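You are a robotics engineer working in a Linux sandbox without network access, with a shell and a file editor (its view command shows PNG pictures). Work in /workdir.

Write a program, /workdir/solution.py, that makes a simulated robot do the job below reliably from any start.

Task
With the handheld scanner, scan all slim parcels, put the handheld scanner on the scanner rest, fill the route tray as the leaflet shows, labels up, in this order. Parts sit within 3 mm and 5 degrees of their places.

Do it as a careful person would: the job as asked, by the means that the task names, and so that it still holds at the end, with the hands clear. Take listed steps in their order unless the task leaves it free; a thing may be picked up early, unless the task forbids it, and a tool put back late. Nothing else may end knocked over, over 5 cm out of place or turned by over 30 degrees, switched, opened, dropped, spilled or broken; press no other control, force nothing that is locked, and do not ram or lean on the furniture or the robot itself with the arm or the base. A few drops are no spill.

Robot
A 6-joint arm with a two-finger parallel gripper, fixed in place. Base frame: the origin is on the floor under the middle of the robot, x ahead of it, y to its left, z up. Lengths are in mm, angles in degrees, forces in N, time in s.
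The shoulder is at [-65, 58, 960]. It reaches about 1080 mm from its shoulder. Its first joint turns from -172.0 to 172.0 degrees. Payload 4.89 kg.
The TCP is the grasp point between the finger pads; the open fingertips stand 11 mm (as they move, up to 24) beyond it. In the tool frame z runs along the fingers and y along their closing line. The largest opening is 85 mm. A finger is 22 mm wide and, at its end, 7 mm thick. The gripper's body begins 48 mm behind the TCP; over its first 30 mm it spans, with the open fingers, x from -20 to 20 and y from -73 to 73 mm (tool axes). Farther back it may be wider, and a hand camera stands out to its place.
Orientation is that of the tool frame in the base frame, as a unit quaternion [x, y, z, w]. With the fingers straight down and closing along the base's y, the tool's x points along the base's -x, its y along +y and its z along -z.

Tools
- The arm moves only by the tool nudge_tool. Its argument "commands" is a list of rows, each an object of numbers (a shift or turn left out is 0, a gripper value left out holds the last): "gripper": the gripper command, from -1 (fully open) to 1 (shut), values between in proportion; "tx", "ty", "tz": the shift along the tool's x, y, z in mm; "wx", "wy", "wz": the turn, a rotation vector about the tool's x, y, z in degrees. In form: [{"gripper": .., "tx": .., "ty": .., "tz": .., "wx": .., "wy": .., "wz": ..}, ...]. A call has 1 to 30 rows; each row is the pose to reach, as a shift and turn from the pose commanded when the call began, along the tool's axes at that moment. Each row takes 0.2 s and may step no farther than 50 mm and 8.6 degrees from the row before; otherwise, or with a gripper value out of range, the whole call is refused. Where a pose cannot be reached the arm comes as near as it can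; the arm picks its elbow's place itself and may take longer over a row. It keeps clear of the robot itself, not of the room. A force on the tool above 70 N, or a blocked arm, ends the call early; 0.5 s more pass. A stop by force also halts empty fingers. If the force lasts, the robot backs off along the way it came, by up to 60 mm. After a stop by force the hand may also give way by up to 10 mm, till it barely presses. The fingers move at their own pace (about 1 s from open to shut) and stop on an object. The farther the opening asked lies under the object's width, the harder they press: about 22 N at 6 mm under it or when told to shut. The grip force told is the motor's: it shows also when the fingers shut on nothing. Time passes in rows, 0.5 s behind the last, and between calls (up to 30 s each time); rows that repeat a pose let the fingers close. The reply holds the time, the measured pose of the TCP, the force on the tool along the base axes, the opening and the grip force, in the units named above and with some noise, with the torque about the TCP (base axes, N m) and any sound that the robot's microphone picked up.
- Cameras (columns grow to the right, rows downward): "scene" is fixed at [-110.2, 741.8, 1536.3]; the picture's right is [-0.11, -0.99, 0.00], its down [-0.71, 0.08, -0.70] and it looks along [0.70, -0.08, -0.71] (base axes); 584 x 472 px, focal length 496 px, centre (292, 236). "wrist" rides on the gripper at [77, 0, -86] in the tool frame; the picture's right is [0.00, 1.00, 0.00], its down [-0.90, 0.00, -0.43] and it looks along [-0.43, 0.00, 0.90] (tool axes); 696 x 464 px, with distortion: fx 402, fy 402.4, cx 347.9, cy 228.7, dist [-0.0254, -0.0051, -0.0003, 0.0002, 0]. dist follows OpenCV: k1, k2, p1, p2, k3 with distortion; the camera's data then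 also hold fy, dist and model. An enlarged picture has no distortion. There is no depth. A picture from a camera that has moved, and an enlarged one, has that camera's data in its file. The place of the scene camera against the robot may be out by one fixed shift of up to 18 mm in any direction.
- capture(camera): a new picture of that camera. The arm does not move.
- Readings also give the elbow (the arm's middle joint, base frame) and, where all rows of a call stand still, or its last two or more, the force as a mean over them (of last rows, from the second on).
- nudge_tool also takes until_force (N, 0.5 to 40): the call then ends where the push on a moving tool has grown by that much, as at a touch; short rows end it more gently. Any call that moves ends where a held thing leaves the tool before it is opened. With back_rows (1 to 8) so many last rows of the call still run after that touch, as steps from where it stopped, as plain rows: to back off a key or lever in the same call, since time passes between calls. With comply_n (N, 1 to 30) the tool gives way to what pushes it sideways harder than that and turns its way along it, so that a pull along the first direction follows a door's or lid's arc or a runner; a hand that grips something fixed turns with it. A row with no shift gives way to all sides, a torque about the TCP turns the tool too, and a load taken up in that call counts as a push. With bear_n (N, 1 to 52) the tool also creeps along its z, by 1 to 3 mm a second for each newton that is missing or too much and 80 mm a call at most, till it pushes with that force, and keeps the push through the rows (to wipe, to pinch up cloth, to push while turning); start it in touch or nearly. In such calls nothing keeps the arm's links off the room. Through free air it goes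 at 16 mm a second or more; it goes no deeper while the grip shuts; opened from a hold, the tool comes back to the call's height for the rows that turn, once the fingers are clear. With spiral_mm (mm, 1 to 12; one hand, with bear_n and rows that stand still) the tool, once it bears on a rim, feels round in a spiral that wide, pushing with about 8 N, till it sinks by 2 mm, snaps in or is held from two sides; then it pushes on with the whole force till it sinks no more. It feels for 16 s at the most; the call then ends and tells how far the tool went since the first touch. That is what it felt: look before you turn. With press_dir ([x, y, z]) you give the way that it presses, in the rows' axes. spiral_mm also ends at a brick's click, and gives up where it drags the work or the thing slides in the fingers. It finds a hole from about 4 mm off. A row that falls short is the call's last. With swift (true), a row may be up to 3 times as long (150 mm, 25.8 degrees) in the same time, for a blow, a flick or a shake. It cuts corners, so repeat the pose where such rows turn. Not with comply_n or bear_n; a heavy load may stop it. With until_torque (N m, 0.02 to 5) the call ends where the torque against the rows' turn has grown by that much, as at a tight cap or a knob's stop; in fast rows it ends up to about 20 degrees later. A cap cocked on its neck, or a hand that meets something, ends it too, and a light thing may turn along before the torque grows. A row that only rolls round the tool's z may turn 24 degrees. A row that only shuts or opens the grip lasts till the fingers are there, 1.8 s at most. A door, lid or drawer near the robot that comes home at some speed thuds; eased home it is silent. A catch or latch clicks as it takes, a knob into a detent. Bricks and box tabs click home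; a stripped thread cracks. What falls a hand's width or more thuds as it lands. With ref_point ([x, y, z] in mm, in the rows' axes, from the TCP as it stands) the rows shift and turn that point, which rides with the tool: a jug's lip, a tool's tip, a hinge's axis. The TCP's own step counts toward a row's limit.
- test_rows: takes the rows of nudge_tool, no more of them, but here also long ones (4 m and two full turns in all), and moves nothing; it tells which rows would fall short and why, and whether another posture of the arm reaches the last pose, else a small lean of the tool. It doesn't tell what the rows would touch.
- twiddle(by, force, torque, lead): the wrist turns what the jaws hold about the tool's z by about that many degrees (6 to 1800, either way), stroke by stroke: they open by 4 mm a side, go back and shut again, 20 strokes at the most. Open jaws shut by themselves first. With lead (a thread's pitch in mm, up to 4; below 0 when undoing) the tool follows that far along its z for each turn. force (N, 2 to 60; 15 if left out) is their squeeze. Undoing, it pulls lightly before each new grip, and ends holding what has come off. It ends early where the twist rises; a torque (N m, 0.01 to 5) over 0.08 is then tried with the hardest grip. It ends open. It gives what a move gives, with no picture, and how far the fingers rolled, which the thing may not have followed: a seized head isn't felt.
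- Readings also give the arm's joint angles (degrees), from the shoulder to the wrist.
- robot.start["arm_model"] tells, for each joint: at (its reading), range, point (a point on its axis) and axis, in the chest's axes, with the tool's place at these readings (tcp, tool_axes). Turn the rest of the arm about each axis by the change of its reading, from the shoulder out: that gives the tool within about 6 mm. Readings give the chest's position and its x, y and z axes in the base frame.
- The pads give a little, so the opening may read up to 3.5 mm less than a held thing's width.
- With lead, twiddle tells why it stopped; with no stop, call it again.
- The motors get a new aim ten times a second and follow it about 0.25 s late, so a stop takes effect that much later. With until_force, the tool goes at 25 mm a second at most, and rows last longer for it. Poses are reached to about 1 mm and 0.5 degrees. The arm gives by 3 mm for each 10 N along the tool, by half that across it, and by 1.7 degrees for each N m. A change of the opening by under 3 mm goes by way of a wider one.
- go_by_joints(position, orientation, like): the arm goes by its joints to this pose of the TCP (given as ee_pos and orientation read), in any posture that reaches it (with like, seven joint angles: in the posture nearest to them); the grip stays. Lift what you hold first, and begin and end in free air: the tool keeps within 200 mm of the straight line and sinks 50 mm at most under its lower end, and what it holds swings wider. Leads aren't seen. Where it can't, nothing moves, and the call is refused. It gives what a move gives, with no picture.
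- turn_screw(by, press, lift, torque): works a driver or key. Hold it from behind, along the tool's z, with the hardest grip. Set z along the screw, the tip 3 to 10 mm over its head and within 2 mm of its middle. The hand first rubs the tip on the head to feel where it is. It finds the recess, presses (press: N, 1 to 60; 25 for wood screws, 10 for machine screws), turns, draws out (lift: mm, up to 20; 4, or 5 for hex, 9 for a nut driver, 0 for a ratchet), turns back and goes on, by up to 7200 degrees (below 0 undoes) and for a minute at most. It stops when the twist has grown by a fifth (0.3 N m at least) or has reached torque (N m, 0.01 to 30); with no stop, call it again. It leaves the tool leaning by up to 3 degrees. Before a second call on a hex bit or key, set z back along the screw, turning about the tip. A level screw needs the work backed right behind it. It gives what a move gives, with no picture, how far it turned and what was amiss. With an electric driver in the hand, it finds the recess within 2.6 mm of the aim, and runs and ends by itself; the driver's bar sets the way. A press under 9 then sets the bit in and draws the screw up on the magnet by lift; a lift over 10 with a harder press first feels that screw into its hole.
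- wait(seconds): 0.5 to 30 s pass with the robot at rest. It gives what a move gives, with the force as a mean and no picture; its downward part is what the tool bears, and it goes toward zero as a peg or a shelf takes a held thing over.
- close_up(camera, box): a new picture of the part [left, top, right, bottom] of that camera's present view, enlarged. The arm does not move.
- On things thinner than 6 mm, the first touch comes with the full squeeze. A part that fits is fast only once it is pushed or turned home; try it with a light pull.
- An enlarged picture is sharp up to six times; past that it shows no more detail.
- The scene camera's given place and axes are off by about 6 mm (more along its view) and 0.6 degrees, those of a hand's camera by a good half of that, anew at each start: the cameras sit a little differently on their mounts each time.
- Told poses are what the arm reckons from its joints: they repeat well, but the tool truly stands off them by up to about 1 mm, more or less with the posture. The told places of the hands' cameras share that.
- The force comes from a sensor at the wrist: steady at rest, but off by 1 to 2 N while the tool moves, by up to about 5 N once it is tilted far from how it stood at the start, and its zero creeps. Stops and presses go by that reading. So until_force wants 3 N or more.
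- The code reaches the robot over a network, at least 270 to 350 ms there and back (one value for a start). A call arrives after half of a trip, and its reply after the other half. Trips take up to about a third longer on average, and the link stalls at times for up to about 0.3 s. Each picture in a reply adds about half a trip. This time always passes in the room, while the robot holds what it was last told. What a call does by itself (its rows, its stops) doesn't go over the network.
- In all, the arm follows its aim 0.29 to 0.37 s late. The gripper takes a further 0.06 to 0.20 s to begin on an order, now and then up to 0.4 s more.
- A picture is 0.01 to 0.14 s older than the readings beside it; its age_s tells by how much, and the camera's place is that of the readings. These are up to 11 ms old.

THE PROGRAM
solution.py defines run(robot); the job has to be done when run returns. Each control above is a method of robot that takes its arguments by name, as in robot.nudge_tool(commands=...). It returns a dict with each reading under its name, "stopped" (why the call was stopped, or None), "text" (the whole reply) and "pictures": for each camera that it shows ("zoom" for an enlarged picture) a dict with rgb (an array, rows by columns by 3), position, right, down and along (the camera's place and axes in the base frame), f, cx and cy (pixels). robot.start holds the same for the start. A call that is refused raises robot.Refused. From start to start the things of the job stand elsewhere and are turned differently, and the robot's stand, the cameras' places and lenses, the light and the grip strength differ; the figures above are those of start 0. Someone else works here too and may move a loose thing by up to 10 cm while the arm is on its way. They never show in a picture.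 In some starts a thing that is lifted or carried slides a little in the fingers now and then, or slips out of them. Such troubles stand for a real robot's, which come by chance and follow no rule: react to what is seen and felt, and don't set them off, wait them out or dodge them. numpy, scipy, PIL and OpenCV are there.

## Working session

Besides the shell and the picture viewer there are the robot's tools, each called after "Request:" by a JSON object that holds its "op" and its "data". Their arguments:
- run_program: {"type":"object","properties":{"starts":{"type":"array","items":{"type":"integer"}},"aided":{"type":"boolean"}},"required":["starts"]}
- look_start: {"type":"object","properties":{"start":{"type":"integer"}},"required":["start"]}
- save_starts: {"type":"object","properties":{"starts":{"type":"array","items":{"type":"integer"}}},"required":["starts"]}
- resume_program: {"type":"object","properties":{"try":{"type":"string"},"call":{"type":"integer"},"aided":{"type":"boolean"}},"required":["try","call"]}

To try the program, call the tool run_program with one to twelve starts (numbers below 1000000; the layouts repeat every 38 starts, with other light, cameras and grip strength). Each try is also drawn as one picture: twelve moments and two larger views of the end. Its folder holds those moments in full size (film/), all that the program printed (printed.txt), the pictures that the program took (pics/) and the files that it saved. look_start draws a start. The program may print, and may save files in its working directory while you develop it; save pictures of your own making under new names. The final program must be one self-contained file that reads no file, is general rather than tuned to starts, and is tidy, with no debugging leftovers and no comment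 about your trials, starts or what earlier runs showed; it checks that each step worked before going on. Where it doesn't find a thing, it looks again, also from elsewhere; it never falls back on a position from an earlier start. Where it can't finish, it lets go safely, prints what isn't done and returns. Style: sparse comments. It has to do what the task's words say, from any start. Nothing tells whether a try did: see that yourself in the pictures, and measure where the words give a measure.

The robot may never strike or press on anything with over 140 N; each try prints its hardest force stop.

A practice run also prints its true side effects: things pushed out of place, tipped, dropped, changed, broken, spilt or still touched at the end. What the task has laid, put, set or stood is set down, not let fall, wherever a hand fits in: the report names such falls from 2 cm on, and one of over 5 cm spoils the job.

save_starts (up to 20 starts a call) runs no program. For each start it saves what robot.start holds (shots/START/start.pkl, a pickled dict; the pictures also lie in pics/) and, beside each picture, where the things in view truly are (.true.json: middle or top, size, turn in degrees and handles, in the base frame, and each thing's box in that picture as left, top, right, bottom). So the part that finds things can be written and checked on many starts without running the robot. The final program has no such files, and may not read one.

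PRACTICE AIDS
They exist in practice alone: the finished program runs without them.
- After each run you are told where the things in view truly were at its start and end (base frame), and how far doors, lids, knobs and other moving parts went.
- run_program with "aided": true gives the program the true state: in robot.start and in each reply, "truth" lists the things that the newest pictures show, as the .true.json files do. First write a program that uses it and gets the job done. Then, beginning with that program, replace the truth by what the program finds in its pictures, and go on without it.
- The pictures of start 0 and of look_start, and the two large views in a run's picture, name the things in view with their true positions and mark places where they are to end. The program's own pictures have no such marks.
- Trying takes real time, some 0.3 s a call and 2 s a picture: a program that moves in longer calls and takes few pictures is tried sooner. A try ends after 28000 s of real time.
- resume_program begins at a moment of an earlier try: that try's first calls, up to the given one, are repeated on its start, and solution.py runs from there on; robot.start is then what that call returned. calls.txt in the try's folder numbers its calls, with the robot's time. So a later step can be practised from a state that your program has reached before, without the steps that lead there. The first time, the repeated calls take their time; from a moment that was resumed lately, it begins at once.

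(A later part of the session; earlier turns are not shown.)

View /workdir/runs/027_start11/film.png

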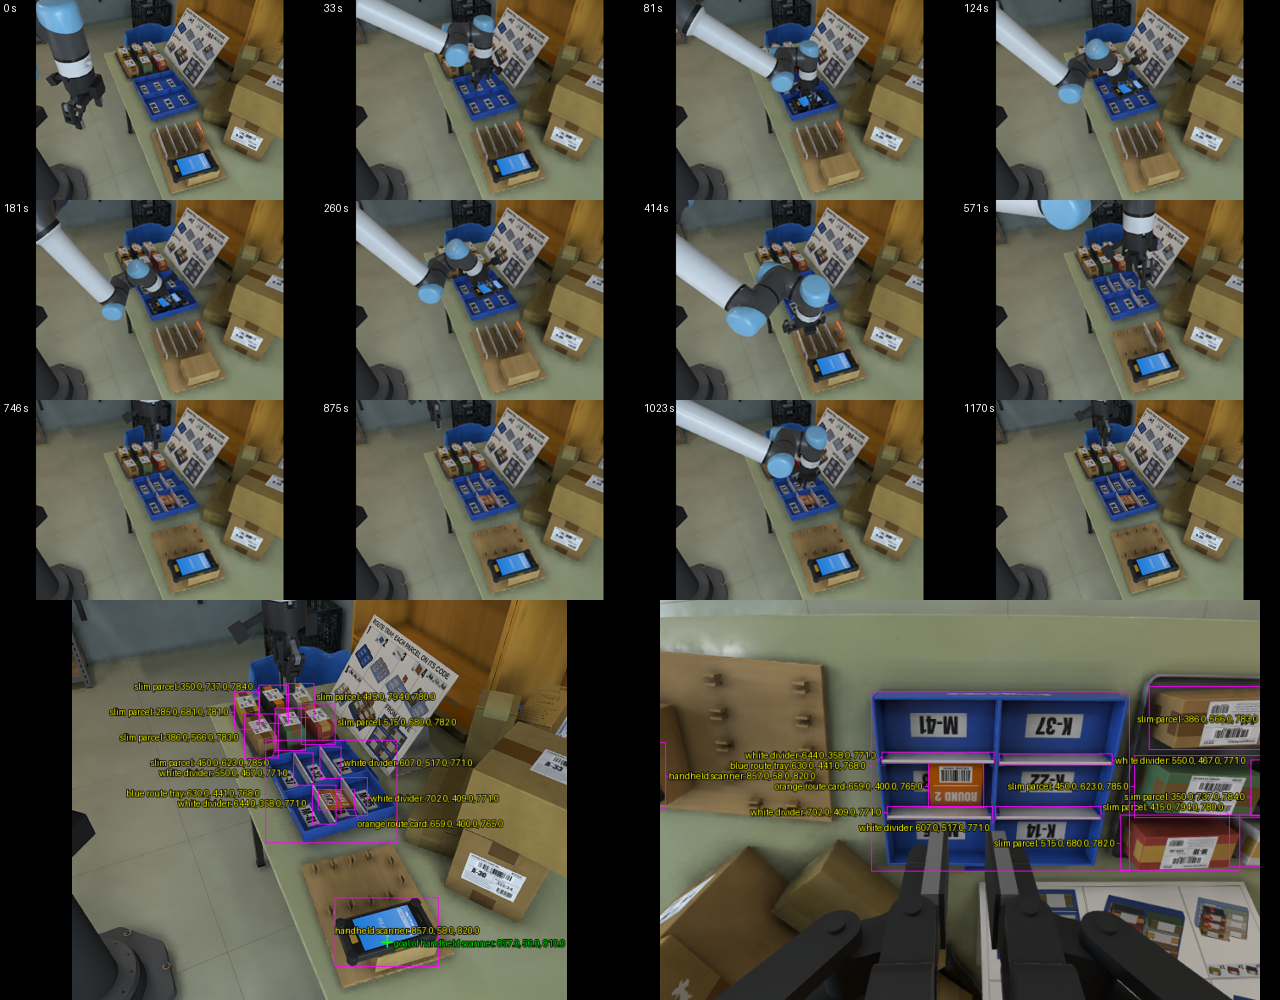

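```bash
cd /workdir && ls && wc -l src/*.py && cat src/10_base.py src/20_vision.py
```

```text
build.sh
dev
lg
mont.py
pics
runs
shots
solution.py
src
start0
tmp
  107 src/10_base.py
  246 src/20_vision.py
  281 src/25_things.py
  116 src/30_arm.py
  433 src/40_job.py
 1183 total
"""Scan the slim parcels, put the scanner back and fill the route tray as the leaflet shows."""
from collections import namedtuple
from contextlib import suppress
from functools import partial
from itertools import product

import cv2
import numpy as np
from scipy.ndimage import gaussian_filter1d
from scipy.optimize import least_squares
from scipy.spatial.transform import Rotation

# Millimetres and degrees. A part's frame lies in the middle of its top face with x along its length.
# The frames of tray and stand lie in the middle of their floors, x to the right and y to the back.
DESK = 750.0
TRAY_FLOOR, TRAY_DEPTH = DESK + 6, 30.0
BOARD_TOP = DESK + 8
SCANNER, DIVIDER, CARD = (160.0, 76.0, 19.5), (137.0, 4.0, 30.0), (70.0, 3.0, 75.0)
REST, PARKING = (90.0, -17.0, 71.5, 90.0), (72.0, 0.0, 19.5, 97.0)
DIVIDER_RACK, CARD_RACK = [(-60.0, y) for y in (-80.0, -40.0, 0.0, 40.0)], (-60.0, 80.0)
SLOTS, POCKET = [(-72.0, 38.0), (-72.0, -38.0), (72.0, 38.0), (72.0, -38.0)], (0.0, 121.0)
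POCKET_DEPTH = 25.0
FULL_OPENING = 85.0

Kind = namedtuple("Kind", "size cell body tape")
PARCELS = {  # in the leaflet's order
    "K-37": Kind((122, 53, 62), (-72, -76), (64, 91, 65), (95, 71, 42)),
    "K-22": Kind((120, 52, 52), (-72, 0), (153, 154, 155), (138, 112, 58)),
    "K-14": Kind((124, 54, 58), (-72, 76), (118, 95, 63), (83, 60, 37)),
    "M-41": Kind((120, 53, 60), (72, -76), (43, 43, 47), (162, 97, 22)),
    "M-18": Kind((124, 52, 56), (72, 0), (115, 52, 45), (135, 108, 56)),
    "M-05": Kind((121, 54, 54), (72, 76), (145, 123, 46), (77, 58, 39)),
}
PAPER, BLUE, GREEN, WOOD = (178, 183, 195), (35, 62, 155), (125, 135, 105), (135, 105, 62)
SCREEN, YELLOW, BLACK, ORANGE = (65, 145, 230), (195, 160, 65), (25, 27, 32), (200, 85, 30)


class Trouble(Exception):
    """A step did not go as it should."""


def twist(v):
    """A shift and a rotation vector as a 4x4 pose."""
    pose = np.eye(4)
    pose[:3, :3] = Rotation.from_rotvec(v[3:], degrees=True).as_matrix()
    pose[:3, 3] = v[:3]
    return pose


def untwist(pose):
    return np.r_[pose[:3, 3], Rotation.from_matrix(pose[:3, :3]).as_rotvec(degrees=True)]


def frame(x=0.0, y=0.0, z=0.0, yaw=0.0):
    return twist([x, y, z, 0, 0, yaw])


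def pitch(angle):
    return twist([0, 0, 0, 0, angle, 0])


def roll(angle):
    return twist([0, 0, 0, angle, 0, 0])


def between(a, b):
    """Pose b in the frame of pose a."""
    return np.linalg.solve(a, b)


def blend(a, b, share):
    return a @ twist(untwist(between(a, b)) * share)


def apply(pose, points):
    return np.asarray(points, float) @ pose[:3, :3].T + pose[:3, 3]


def raised(pose, height):
    return frame(z=height) @ pose


def yaw_of(pose):
    return np.degrees(np.arctan2(-pose[0, 1], pose[1, 1]))


def near(a, b, distance, angle):
    v = untwist(between(a, b))
    return np.linalg.norm(v[:3]) <= distance and np.linalg.norm(v[3:]) <= angle


def corners(xs, ys, zs):
    return np.array(list(product(xs, ys, zs)), float)


def box_distance(points, pose, size):
    """Signed distance from a box that hangs below a pose."""
    local = apply(np.linalg.inv(pose), points) + (0, 0, size[2] / 2)
    excess = np.abs(local) - np.divide(size, 2)
    return np.linalg.norm(np.maximum(excess, 0), axis=-1) + np.minimum(excess.max(-1), 0)


def fingertip(opening):
    """How far the fingertips stand beyond the TCP."""
    return np.sqrt(57.15 ** 2 - (opening / 2 - 5.5) ** 2) - 32.6


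# ---------------------------------------------------------------- seeing

Edges = namedtuple("Edges", "points normals tangents contrast")
Fit = namedtuple("Fit", "pose share count")
FLAT, UPRIGHT, GRIPPED, FREE = [0, 1, 5], [0, 1, 2, 5], [0, 1, 2, 4, 5], [0, 1, 2, 3, 4, 5]  # axes that a fit may move
WIDE = (10.0, 5.0, 3.0, 1.5)  # how far edges are looked for, round by round, from a rough start


class View:
    """A picture and its camera. `mount` corrects the camera's told pose."""

    def __init__(self, picture, mount=np.eye(4)):
        self.rgb = np.asarray(picture["rgb"], np.float32)
        axes = np.column_stack([picture["right"], picture["down"], picture["along"]])
        self.told = np.eye(4)
        self.told[:3, :3] = Rotation.from_matrix(axes).as_matrix()
        self.told[:3, 3] = picture["position"]
        self.pose = self.told @ mount
        self.focal = np.array([picture["f"], picture.get("fy", picture["f"])], float)
        self.centre = np.array([picture["cx"], picture["cy"]], float) - 0.5
        self.distortion = np.asarray(picture.get("dist", np.zeros(5)), float)
        self.clear = np.zeros(self.rgb.shape[:2], np.uint8)
        self.clear[2:-2, 2:-2] = 1

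    def project(self, points, pose=None):
        pose = self.pose if pose is None else pose
        local = (points - pose[:3, 3]) @ pose[:3, :3]
        depth = np.maximum(local[..., 2], 1.0)
        x, y = local[..., 0] / depth, local[..., 1] / depth
        k1, k2, p1, p2, k3 = self.distortion
        r2 = np.minimum(x * x + y * y, 2.0)
        k = 1 + r2 * (k1 + r2 * (k2 + r2 * k3))
        bent = np.stack([x * k + 2 * p1 * x * y + p2 * (r2 + 2 * x * x),
                         y * k + 2 * p2 * x * y + p1 * (r2 + 2 * y * y)], -1)
        return np.clip(bent * self.focal + self.centre, -9999, 9999)

    def hide(self, points):
        """Marks what lies behind the convex hull of the points as not seen."""
        cv2.fillConvexPoly(self.clear, cv2.convexHull(self.project(points).round().astype(np.int32)), 0)

    def hide_hand(self, tool, opening):
        tip, half = fingertip(opening), opening / 2
        for side in (-1, 1):
            self.hide(apply(tool, corners((-13, 13), (side * (half - 1), side * (half + 10)), (tip - 40, tip + 2))))
            self.hide(apply(tool, corners((-16, 16), (side * (half + 5), side * (half + 15)), (tip - 45, tip - 8))))
            self.hide(apply(tool, corners((-21, 21), (side * (half - 1), side * (half + 32)), (-55, tip - 37))))

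    def sample(self, points, blur=0.0):
        """Colours at a 2-d array of points, and whether each is seen."""
        uv = self.project(points).astype(np.float32)
        rgb = cv2.GaussianBlur(self.rgb, (0, 0), blur) if blur > 0.4 else self.rgb
        return (cv2.remap(rgb, uv, None, cv2.INTER_CUBIC, borderMode=cv2.BORDER_REPLICATE),
                cv2.remap(self.clear, uv, None, cv2.INTER_NEAREST) > 0)

    def flat(self, pose, half_x, half_y, step):
        """The picture laid on the xy plane of a pose: columns along x, rows along y."""
        x, y = np.meshgrid(np.arange(-half_x, half_x + step / 2, step), np.arange(-half_y, half_y + step / 2, step))
        pixels = step * self.focal[0] / np.linalg.norm(pose[:3, 3] - self.pose[:3, 3])
        return self.sample(apply(pose, np.stack([x, y, 0 * x], -1)), 0.4 * pixels)


def tone(rgb):
    return np.log(np.maximum(rgb, 0) + 25.0).astype(np.float32)


def woodiness(rgb):
    shade = tone(rgb)
    return np.clip(shade[..., :1] - shade[..., 1:2], 0.0, 0.12)


def whiteness(rgb):
    return tone(rgb).min(-1, keepdims=True)


def orangeness(rgb):
    shade = tone(rgb)
    return np.clip(shade[..., :1] - shade[..., 1:2], 0.2, 0.6)


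def paint(patches, step):
    """Draws (x, y, width, height, colour) patches; the first one sets the size."""
    half = [int(side / 2 / step) for side in patches[0][2:4]]
    x, y = np.meshgrid(*((np.arange((2 * n + 1) * 4) - (4 * n + 1.5)) * step / 4 for n in half))
    canvas = np.zeros(x.shape + (3,), np.float32) + np.float32(patches[0][4])
    for cx, cy, width, height, colour in patches[1:]:
        canvas[(abs(x - cx) <= width / 2) & (abs(y - cy) <= height / 2)] = colour
    return cv2.resize(canvas, None, fx=0.25, fy=0.25, interpolation=cv2.INTER_AREA)


def search(view, around, radius, turns, patches, step, feature=tone):
    """The best few matches of a flat pattern near a pose, as (score, pose)."""
    pattern = feature(paint(patches, step))
    rows, columns, reach = pattern.shape[0] // 2, pattern.shape[1] // 2, round(radius / step)
    matches = []
    for turn in turns:
        pose = around @ frame(yaw=turn)
        rgb, seen = view.flat(pose, (columns + reach) * step, (rows + reach) * step, step)
        if seen.sum() < rows * columns:
            continue
        weight = cv2.GaussianBlur(seen.astype(np.float32), (0, 0), 4)[..., None] + 1e-3
        nearby = cv2.GaussianBlur(rgb * seen[..., None], (0, 0), 4) + 1e-3 * rgb[seen].mean(0)
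        rgb[~seen] = (nearby / weight)[~seen]
        scores = np.nan_to_num(cv2.matchTemplate(feature(rgb), pattern, cv2.TM_CCOEFF_NORMED))
        scores[cv2.blur(seen.astype(np.float32), pattern.shape[1::-1])[rows:-rows, columns:-columns] < 0.55] = 0
        peaks = (scores == cv2.dilate(scores, np.ones((9, 9)))) & (scores > 0.25)
        matches += [(scores[row, column], pose, (column - reach) * step, (row - reach) * step)
                    for row, column in zip(*np.nonzero(peaks))]
    best = []
    for score, pose, x, y in sorted(matches, key=lambda match: -match[0])[:150]:
        pose = pose @ frame(x, y)
        if len(best) < 6 and not any(near(pose, other, 25, 40) for _, other in best):
            best.append((score, pose))
    return best


def lettering(code):
    """A code in bold letters as the scanner shows it."""
    cells = []
    for letter in code:
        canvas = np.zeros((140, 140), np.uint8)
        cv2.putText(canvas, letter, (20, 110), cv2.FONT_HERSHEY_SIMPLEX, 3.5, 255, 14)
        x, y, width, height = cv2.boundingRect(canvas)
        glyph = canvas[y:y + height, x:x + width]
        if letter == "-":
            glyph = np.pad(glyph, ((3 * height, 3 * height // 2), (0, 0)))
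        if letter == "1":
            glyph = np.pad(glyph, ((0, 0), (0, width // 2)))
            glyph[-14:] = 255
        ink, left, right = {"-": (12, 2, 1), "M": (32, 3, 3)}.get(letter, (30, 3, 0) if letter.isalpha() else (22, 2, 1))
        cells.append(np.pad(cv2.resize(glyph, (ink, 32), interpolation=cv2.INTER_AREA), ((3, 3), (left, right))))
    return np.float32(np.hstack(cells))


def read_code(band, codes):
    """Which of the codes stands in a picture of white text on blue, or None."""
    text = cv2.GaussianBlur(band[..., 0], (0, 0), 1.5)

    def score(code):
        letters = cv2.GaussianBlur(lettering(code), (0, 0), 2.0)
        return max(cv2.matchTemplate(text, cv2.resize(letters, None, fx=size, fy=size), cv2.TM_CCOEFF_NORMED).max()
                   for size in (0.94, 0.97, 1.0, 1.03, 1.06))

    best = max(codes, key=score)
    return best if score(best) > 0.78 else None


def line(start, end, normal, inner, outer, spacing=3.0):
    """Sample points on an edge whose colour goes from inner to outer along the normal."""
    start, end = np.asarray(start, float), np.asarray(end, float)
    length = np.linalg.norm(end - start)
    count = max(3, int(length / spacing))
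    contrast = np.subtract(inner, outer)
    return Edges(np.linspace(start, end, count), np.tile(np.asarray(normal, float), (count, 1)),
                 np.tile((end - start) / length, (count, 1)), np.tile(contrast / np.linalg.norm(contrast), (count, 1)))


def join(parts):
    return Edges(*(np.concatenate(field) for field in zip(*parts)))


def outline(x, y, width, height, inner, outer, top=0.0, bottom=None, eye=None, spacing=3.0):
    """A rectangle's edges. With an eye it is the top of a box: the edges that face the eye are taken at its bottom, if any."""
    parts = []
    for nx, ny in ((1, 0), (-1, 0), (0, 1), (0, -1)):
        middle = np.array([x + nx * width / 2, y + ny * height / 2, top])
        if eye is not None and (eye - middle) @ (nx, ny, 0) > (2 if bottom is None else 0):
            if bottom is None:
                continue
            middle[2] = bottom
        half = (height if nx else width) / 2
        along = np.array([ny, nx, 0]) * (half - min(2.5, half * 0.6))
        parts.append(line(middle - along, middle + along, (nx, ny, 0), inner, outer, spacing))
    return join(parts)


def find_edges(view, pose, edges, reach):
    """Looks for each edge point within reach (mm): (seen, found, pixels, normals in the picture)."""
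    points, normals = apply(pose, edges.points), edges.normals @ pose[:3, :3].T
    pixels = view.project(points)
    along = view.project(points + edges.tangents @ pose[:3, :3].T) - pixels
    across = np.stack([along[:, 1], -along[:, 0]], 1)
    across /= np.linalg.norm(across, axis=1, keepdims=True) + 1e-9
    scale = np.abs(((view.project(points + normals) - pixels) * across).sum(1))
    step = 0.33 / np.maximum(scale, 0.05)
    count = int(np.clip(reach / np.median(step), 4, 150)) + 5
    offsets = np.arange(-count, count + 1) * step[:, None]
    rgb, seen = view.sample(points[:, None] + offsets[..., None] * normals[:, None])
    profile = np.einsum("ijk,ik->ij", rgb, edges.contrast)
    slope = -gaussian_filter1d(profile, 2.5, axis=1, order=1) * seen
    slope, offsets = slope[:, 4:-4], offsets[:, 4:-4]
    peaks = (slope[:, 1:-1] >= slope[:, :-2]) & (slope[:, 1:-1] > slope[:, 2:])
    nearness = 1 - 0.5 * np.linspace(-1, 1, peaks.shape[1]) ** 2
    best = np.argmax(slope[:, 1:-1] * peaks * nearness, 1) + 1
    rows = np.arange(len(best))
    before, peak, after = (slope[rows, best + k] for k in (-1, 0, 1))
    shift = offsets[rows, best] + step * 0.5 * (before - after) / np.minimum(before - 2 * peak + after, -1e-6)
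    seen = seen[:, count - 4:count + 5].all(1) & (scale > 0.15)
    found = seen & peaks[rows, best - 1] & (peak > 0.8)
    return seen, found, view.project(points + shift[:, None] * normals), across


def fit(view, pose, model, free=FLAT, reaches=(6.0, 3.0, 1.5)):
    """Moves a pose until the edges of model(eye) lie on the picture's."""
    first = pose
    for reach in reaches:
        edges = model(between(pose, view.pose)[:3, 3])
        seen, found, pixels, across = find_edges(view, pose, edges, reach)
        if found.sum() < 12:
            return Fit(pose, 0.0, 0)

        def moved(values, start=pose):
            v = np.zeros(6)
            v[free] = values
            return start @ twist(v)

        def misses(values):
            shown = view.project(apply(moved(values), edges.points[found]))
            return np.r_[((shown - pixels[found]) * across[found]).sum(1), 0.05 * values]

        result = least_squares(misses, np.zeros(len(free)), loss="cauchy", f_scale=reach / 4, x_scale=1.0)
        pose = moved(result.x)
    per_mm = view.focal[0] / np.linalg.norm(pose[:3, 3] - view.pose[:3, 3])
    matched = edges.normals[found][np.abs(result.fun[:found.sum()]) < max(1.0, 0.55 * per_mm)]
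    shares = np.square(matched).sum(0) / np.maximum(np.square(edges.normals[seen]).sum(0), 3)
    share = min(shares[axis] for axis in (0, 1) if axis in free)
    return Fit(pose, share * near(first, pose, 3 * reaches[0], 30), len(matched))


def calibrate(views, poses, start, edges):
    """The camera's true seat on the hand and the target's pose, from views of one level target."""
    values = np.zeros(9)
    for reach in (3.0, 1.5):
        sightings = [find_edges(view, pose, edges, reach) for view, pose in zip(views, poses)]

        def misses(v):
            points, mount = apply(start @ frame(v[6], v[7], 0, v[8]), edges.points), twist(v[:6])
            return np.concatenate([((view.project(points[found], view.told @ mount) - pixels[found]) * across[found]).sum(1)
                                   for view, (_, found, pixels, across) in zip(views, sightings)] + [0.3 * v[3:6]])

        values = least_squares(misses, values, loss="soft_l1", f_scale=reach / 4).x
        poses = [start @ frame(values[6], values[7], 0, values[8])] * len(views)
        for view in views:
            view.pose = view.told @ twist(values[:6])
    return twist(values[:6]), poses[0]
```

```bash
cd /workdir && cat src/25_things.py
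```

```text
# ---------------------------------------------------------------- the things

class Thing:
    """Something that the program finds, with its last known pose."""
    free = free_from_afar = UPRIGHT
    radius = 220.0  # of the search in one picture
    least = (0.4, 30)  # share (along each axis) and number of edge points that have to match
    spare, lift = 14.0, 50.0  # added opening of the fingers; height from which it is approached
    play, turns = (2.0, 2.0, 5.0), (0, 180)  # how far from its place it may sit, and which ways round
    descent, tries = [(5.0, 5.0)], [(0, 0)]  # (height, step) stages of lowering it; shifts to try where it catches

    def __init__(self, name, size):
        self.name, self.size, self.pose = name, size, None

    @property
    def opening(self):
        return min(self.size[1] + self.spare, FULL_OPENING)

    def edges(self, eye):
        raise NotImplementedError

    def candidates(self, view, around, radius):
        return []

    def confirm(self, view, pose):
        """The pose if the picture shows this very thing there, or None."""
        return pose

    def shift_to(self, pose):
        self.pose = pose

    def track(self, view, starts=None, free=None, reaches=(6.0, 3.0, 1.5)):
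        """Takes the pose from the best fit to a picture; tells whether the thing was seen."""
        starts = [self.pose] if starts is None else starts
        fits = [fit(view, start, self.edges, free or self.free, reaches) for start in starts]
        for pose, share, count in sorted(fits, key=lambda result: -result.count):
            pose = self.confirm(view, pose) if share > self.least[0] and count >= self.least[1] else None
            if pose is not None:
                self.shift_to(pose)
                return True
        return False

    def find(self, view, arounds, free=None):
        starts = [pose for around in arounds for _, pose in self.candidates(view, around, self.radius)]
        return self.track(view, starts + [self.pose] * (self.pose is not None), free or self.free_from_afar, WIDE)

    def levels(self):
        """The heights at which its frame may lie: on the desk or a floor, on the tray's rim, on the parcels."""
        return [DESK + support + self.size[2] for support in (4, 36, 60)]

    def track_in_hand(self, view, pose):
        slid = [raised(pose, -down) @ pitch(angle) for down, angle in product((0, 5, 10), (0, -6, 6, -12, 12))]
        return self.track(view, slid, GRIPPED)

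    def ways_in(self, place):
        """The poses in which it may be let go on a place, the best first."""
        return [place @ frame(yaw=turn) for turn in self.turns]

    def sits_at(self, place, leeway=1.0):
        misses = (untwist(between(place @ frame(yaw=turn), self.pose)) for turn in self.turns)
        return any(np.linalg.norm(miss[:3] / self.play) <= leeway and np.linalg.norm(miss[3:]) <= 2.5 for miss in misses)

    def hull(self):
        length, width, height = self.size
        return corners((-length / 2 - 2, length / 2 + 2), (-width / 2 - 2, width / 2 + 2), (1, -height))


class Holder(Thing):
    """Tray or stand; what it holds goes along with it, hides some edges and adds its own."""
    free = free_from_afar = FLAT
    least = (0.35, 50)
    fixtures = []

    def __init__(self, name):
        super().__init__(name, None)
        self.parts = {}

    def shift_to(self, pose):
        self.pose = pose
        for part, place in self.parts.items():
            part.pose = pose @ place

    def solids(self, without=None):
        return self.fixtures + [(place, part.size) for part, place in self.parts.items() if part is not without]

    def with_parts(self, edges, eye):
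        groups = [(None, edges)]
        for part, place in self.parts.items():
            own = part.edges(apply(np.linalg.inv(place), eye))
            turn = place[:3, :3].T
            groups.append((part, Edges(apply(place, own.points), own.normals @ turn, own.tangents @ turn, own.contrast)))
        kept = []
        for part, group in groups:
            rays = eye - group.points
            rays /= np.linalg.norm(rays, axis=1, keepdims=True)
            path = group.points[:, None] + rays[:, None] * np.arange(4, 90, 5)[:, None]
            clear = np.ones(len(rays), bool)
            for place, size in self.solids(part):
                clear &= box_distance(path, place, size).min(1) > 1.5
            kept.append(Edges(*(field[clear] for field in group)))
        return join(kept)


class Tray(Holder):
    fixtures = ([(frame(x, 0, TRAY_DEPTH), (4, 232, TRAY_DEPTH)) for x in (-144, 0, 144)]
                + [(frame(0, y, TRAY_DEPTH), (292, 4, TRAY_DEPTH)) for y in (-114, 114)])
    pattern = ([(0, 0, 330, 280, GREEN), (0, 0, 296, 236, BLUE), (*POCKET, 78, 12, BLUE)]
               + [(*kind.cell, 70, 30, (130, 135, 145)) for kind in PARCELS.values()])

    def levels(self):
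        return [TRAY_FLOOR]

    def confirm(self, view, pose):
        return frame(*pose[:2, 3], TRAY_FLOOR, yaw_of(pose))

    @staticmethod
    def labels():
        return join([outline(*kind.cell, 70.3, 30.4, PAPER, BLUE) for kind in PARCELS.values()])

    def edges(self, eye):
        return join([self.with_parts(self.labels(), eye),
                     outline(0, 0, 292, 232, BLUE, GREEN, TRAY_DEPTH - 0.5, -6, eye, 5)])

    @staticmethod
    def facing(view, pose):
        """The pose, turned so that the pocket lies at its back."""
        def blueness(turn):
            rgb, seen = view.flat(pose @ frame(yaw=turn) @ frame(*POCKET, TRAY_DEPTH), 35, 3, 1.0)
            return np.mean((tone(rgb) @ (-1, 0, 1) > 0.25) * seen + 0.5 * ~seen)

        return pose @ frame(yaw=max((0, 180), key=blueness))

    def candidates(self, view, around, radius, turns=range(-45, 46, 5)):
        """Matches it at the height at which its contents make the plainest pattern."""
        loads = [(x + place[0, 3], place[1, 3], *rest) for part, place in self.parts.items() if isinstance(part, Parcel)
                 for x, _, *rest in part.pattern]
        height = 9 + 1.7 * len(loads)
        matches = search(view, raised(around, height), radius, turns, self.pattern + loads, 6)
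        return [(score, raised(pose, -height)) for score, pose in matches]


class Stand(Holder):
    fixtures = [(frame(90, -17, 52), (76, 100, 52))]
    pattern = [(0, 0, 310, 250, GREEN), (0, 0, 270, 210, WOOD), (100, -17, 90, 180, (130, 122, 85))]

    def levels(self):
        return [BOARD_TOP]

    def edges(self, eye):
        return self.with_parts(outline(0, 0, 270, 210, (1, 0, 0), (0, 0.8, 0.2), 0, -8, eye), eye)

    def candidates(self, view, around, radius):
        return search(view, around, radius, range(-45, 46, 5), self.pattern, 5, woodiness)


class Scanner(Thing):
    turns = (0,)
    pattern = [(0, 0, 156, 76, BLACK), (2.6, 0, 103, 60, SCREEN), (36, 0, 8, 54, (160, 190, 235)),
               (-59, 0, 11, 24, YELLOW)]

    def edges(self, eye):
        return join([outline(2.6, 0, 102.6, 59.4, SCREEN, BLACK), outline(-59, 0, 11.3, 24, YELLOW, BLACK, 1.5)])

    def candidates(self, view, around, radius):
        return search(view, around, radius, range(-180, 180, 8), self.pattern, 4)

    def shown_code(self, view):
        band, _ = view.flat(self.pose @ frame(-3, 14, 0, -90), 14.5, 7, 0.225)
        return read_code(band[::-1], PARCELS)


class Sheet(Thing):
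    """A thin part that stands on its edge."""
    free_from_afar, radius, least = FLAT, 125.0, (0.4, 8)
    spare, lift = 11.0, 45.0
    tries = [(0, 0), (1.2, 0), (-1.2, 0), (0, 0.9), (0, -0.9), (2.4, 0), (-2.4, 0)]

    def edges(self, eye):
        return outline(0, 0, *self.size[:2], self.contrast, (0, 0, 0), eye=eye)

    def candidates(self, view, around, radius):
        """Matches the far edge of its top, which looks the same however much of its face is seen."""
        away = around[:2, 3] - view.pose[:2, 3]
        turns = np.degrees(np.arctan2(-away[0], away[1])) - yaw_of(around) + np.arange(-90, 90, 2.5)
        pattern = [(0, 0, self.size[0] + 20, 9, BLUE), (0, -3, self.size[0], 4, self.colour)]
        matches = search(view, around, radius, turns, pattern, 1.5, self.feature)
        matches = [(score, pose @ frame(y=-3)) for score, pose in matches if score > 0.75]
        return [(score, pose) for score, pose in matches if not self.runs_on(view, pose)]

    def stands_out(self, view, pose, half_length):
        """By how much a stretch of its top differs from what is seen behind it; nan if it is hidden."""
        side = np.sign(between(pose, view.pose)[1, 3]) or 1
        rgb, seen = view.flat(pose @ frame(y=-3 * side), half_length, 3, 3.0)
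        contrast = side * (self.feature(rgb[-1]) - self.feature(rgb[0]))[seen[0] & seen[-1]]
        return np.median(contrast) if contrast.size else np.nan

    def runs_on(self, view, pose):
        half = self.size[0] / 2
        return any(self.stands_out(view, pose @ frame(x), 9) > self.stands_out(view, pose, half - 3) / 2
                   for x in (-half - 15, half + 15))

    def confirm(self, view, pose):
        """Checks that its top stands out, and keeps it facing as it did."""
        if self.stands_out(view, pose, self.size[0] / 2 - 3) < 0.1:
            return None
        return pose if pose[:3, 0] @ self.pose[:3, 0] > 0 else pose @ frame(yaw=180)

    def track_in_hand(self, view, pose):
        """Seen edge-on it shows only its sideways place; the opening tells that it is held."""
        if not self.track(view, [pose], [1], (2.0, 1.5)):
            self.pose = pose
        return True


class Divider(Sheet):
    colour, contrast, feature = PAPER, (0.3, 0.3, 0.9), staticmethod(whiteness)
    lift, play = 60.0, (3.5, 3.0, 3.0)
    descent = [(TRAY_DEPTH + 4, 4.0), (TRAY_DEPTH - 10, 1.0)]


class Card(Sheet):
    colour, contrast, feature = ORANGE, (0.75, -0.6, -0.2), staticmethod(orangeness)
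    play, turns = (3.5, 6.5, 4.0), (0,)
    descent = [(POCKET_DEPTH + 4, 4.0), (POCKET_DEPTH - 8, 1.0)]

    def ways_in(self, place):
        """Where the pocket is too far for an upright hand, the card goes in leaning and then slides home."""
        above_mouth = self.size[2] - POCKET_DEPTH + 4
        return [place @ frame(z=-above_mouth) @ roll(lean) @ frame(z=above_mouth) for lean in range(9)]


class Parcel(Thing):
    lift = 72.0
    print_marks = [(0, 11, 38, 9, (110, 112, 120)), (-14, -2.5, 17, 9, (95, 97, 105)), (21, -16, 18, 8, (115, 117, 125))]

    def __init__(self, code):
        self.code, self.kind = code, PARCELS[code]
        super().__init__(f"parcel {code}", self.kind.size)
        body, tape, reach = self.kind.body, self.kind.tape, self.size[0] / 2 - 3
        lines = []
        for side in (-1, 1):
            lines.append(line((side * 33, -11, 0), (side * 33, 11, 0), (side, 0, 0), PAPER, tape, 1.5))
            for end in (-1, 1):
                lines += [line((end * 36, side * 13, 0), (end * reach, side * 13, 0), (0, side, 0), tape, body, 2),
                          line((end * 33, side * 15, 0), (end * 33, side * 22, 0), (end, 0, 0), PAPER, body, 1.5)]
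        self.lines = join(lines)
        length, width, _ = self.size
        self.pattern = [(0, 0, length - 2, width - 1, body), (0, 0, length, 26, tape),
                        (0, 0, 66, 49, PAPER), (0, 0, 56, 40, (150, 154, 165))]

    def edges(self, eye):
        """On a white box the label's sides hardly show, so the box's own outline stands in for them."""
        if min(self.kind.body) > 120:
            return join([self.lines, outline(0, 0, self.size[0] - 0.7, self.size[1] - 0.7, PAPER, BLACK, eye=eye)])
        return join([self.lines] + [line((-30, side * 24.5, 0), (30, side * 24.5, 0), (0, side, 0), PAPER, self.kind.body)
                                    for side in (-1, 1)])

    def candidates(self, view, around, radius):
        return search(view, around, radius, range(-88, 89, 8), self.pattern, 4)

    def confirm(self, view, pose):
        """Checks the colours and turns the frame so that the label's print stands upright."""
        rgb, seen = view.flat(pose, 56, 23, 1.0)
        x, y = np.meshgrid(np.abs(np.arange(-56, 57)), np.abs(np.arange(-23, 24)))
        areas = [seen & area for area in (x < 31, (x > 37) & (y > 15), (x > 37) & (y < 11))]
        if min(area.sum() for area in areas) < 40:
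            return None
        paper = np.percentile(rgb[areas[0]], 85, axis=0)
        colours = tone(np.array([np.median(rgb[area], axis=0) for area in areas[1:]]) * PAPER / paper)

        def misfit(code):
            difference = colours - tone(np.array([PARCELS[code].body, PARCELS[code].tape]))
            return difference.var(axis=1) @ (1, 0.3) + 0.05 * difference[0].mean() ** 2

        if min(PARCELS, key=misfit) != self.code or misfit(self.code) > 0.03:
            return None
        marks = paint([(0, 0, 112, 46, PAPER)] + self.print_marks, 1.0)[..., 1]
        upright = np.corrcoef((marks - marks[::-1, ::-1])[areas[0]], rgb[..., 1][areas[0]])[0, 1] >= 0
        return pose if upright else pose @ frame(yaw=180)
```

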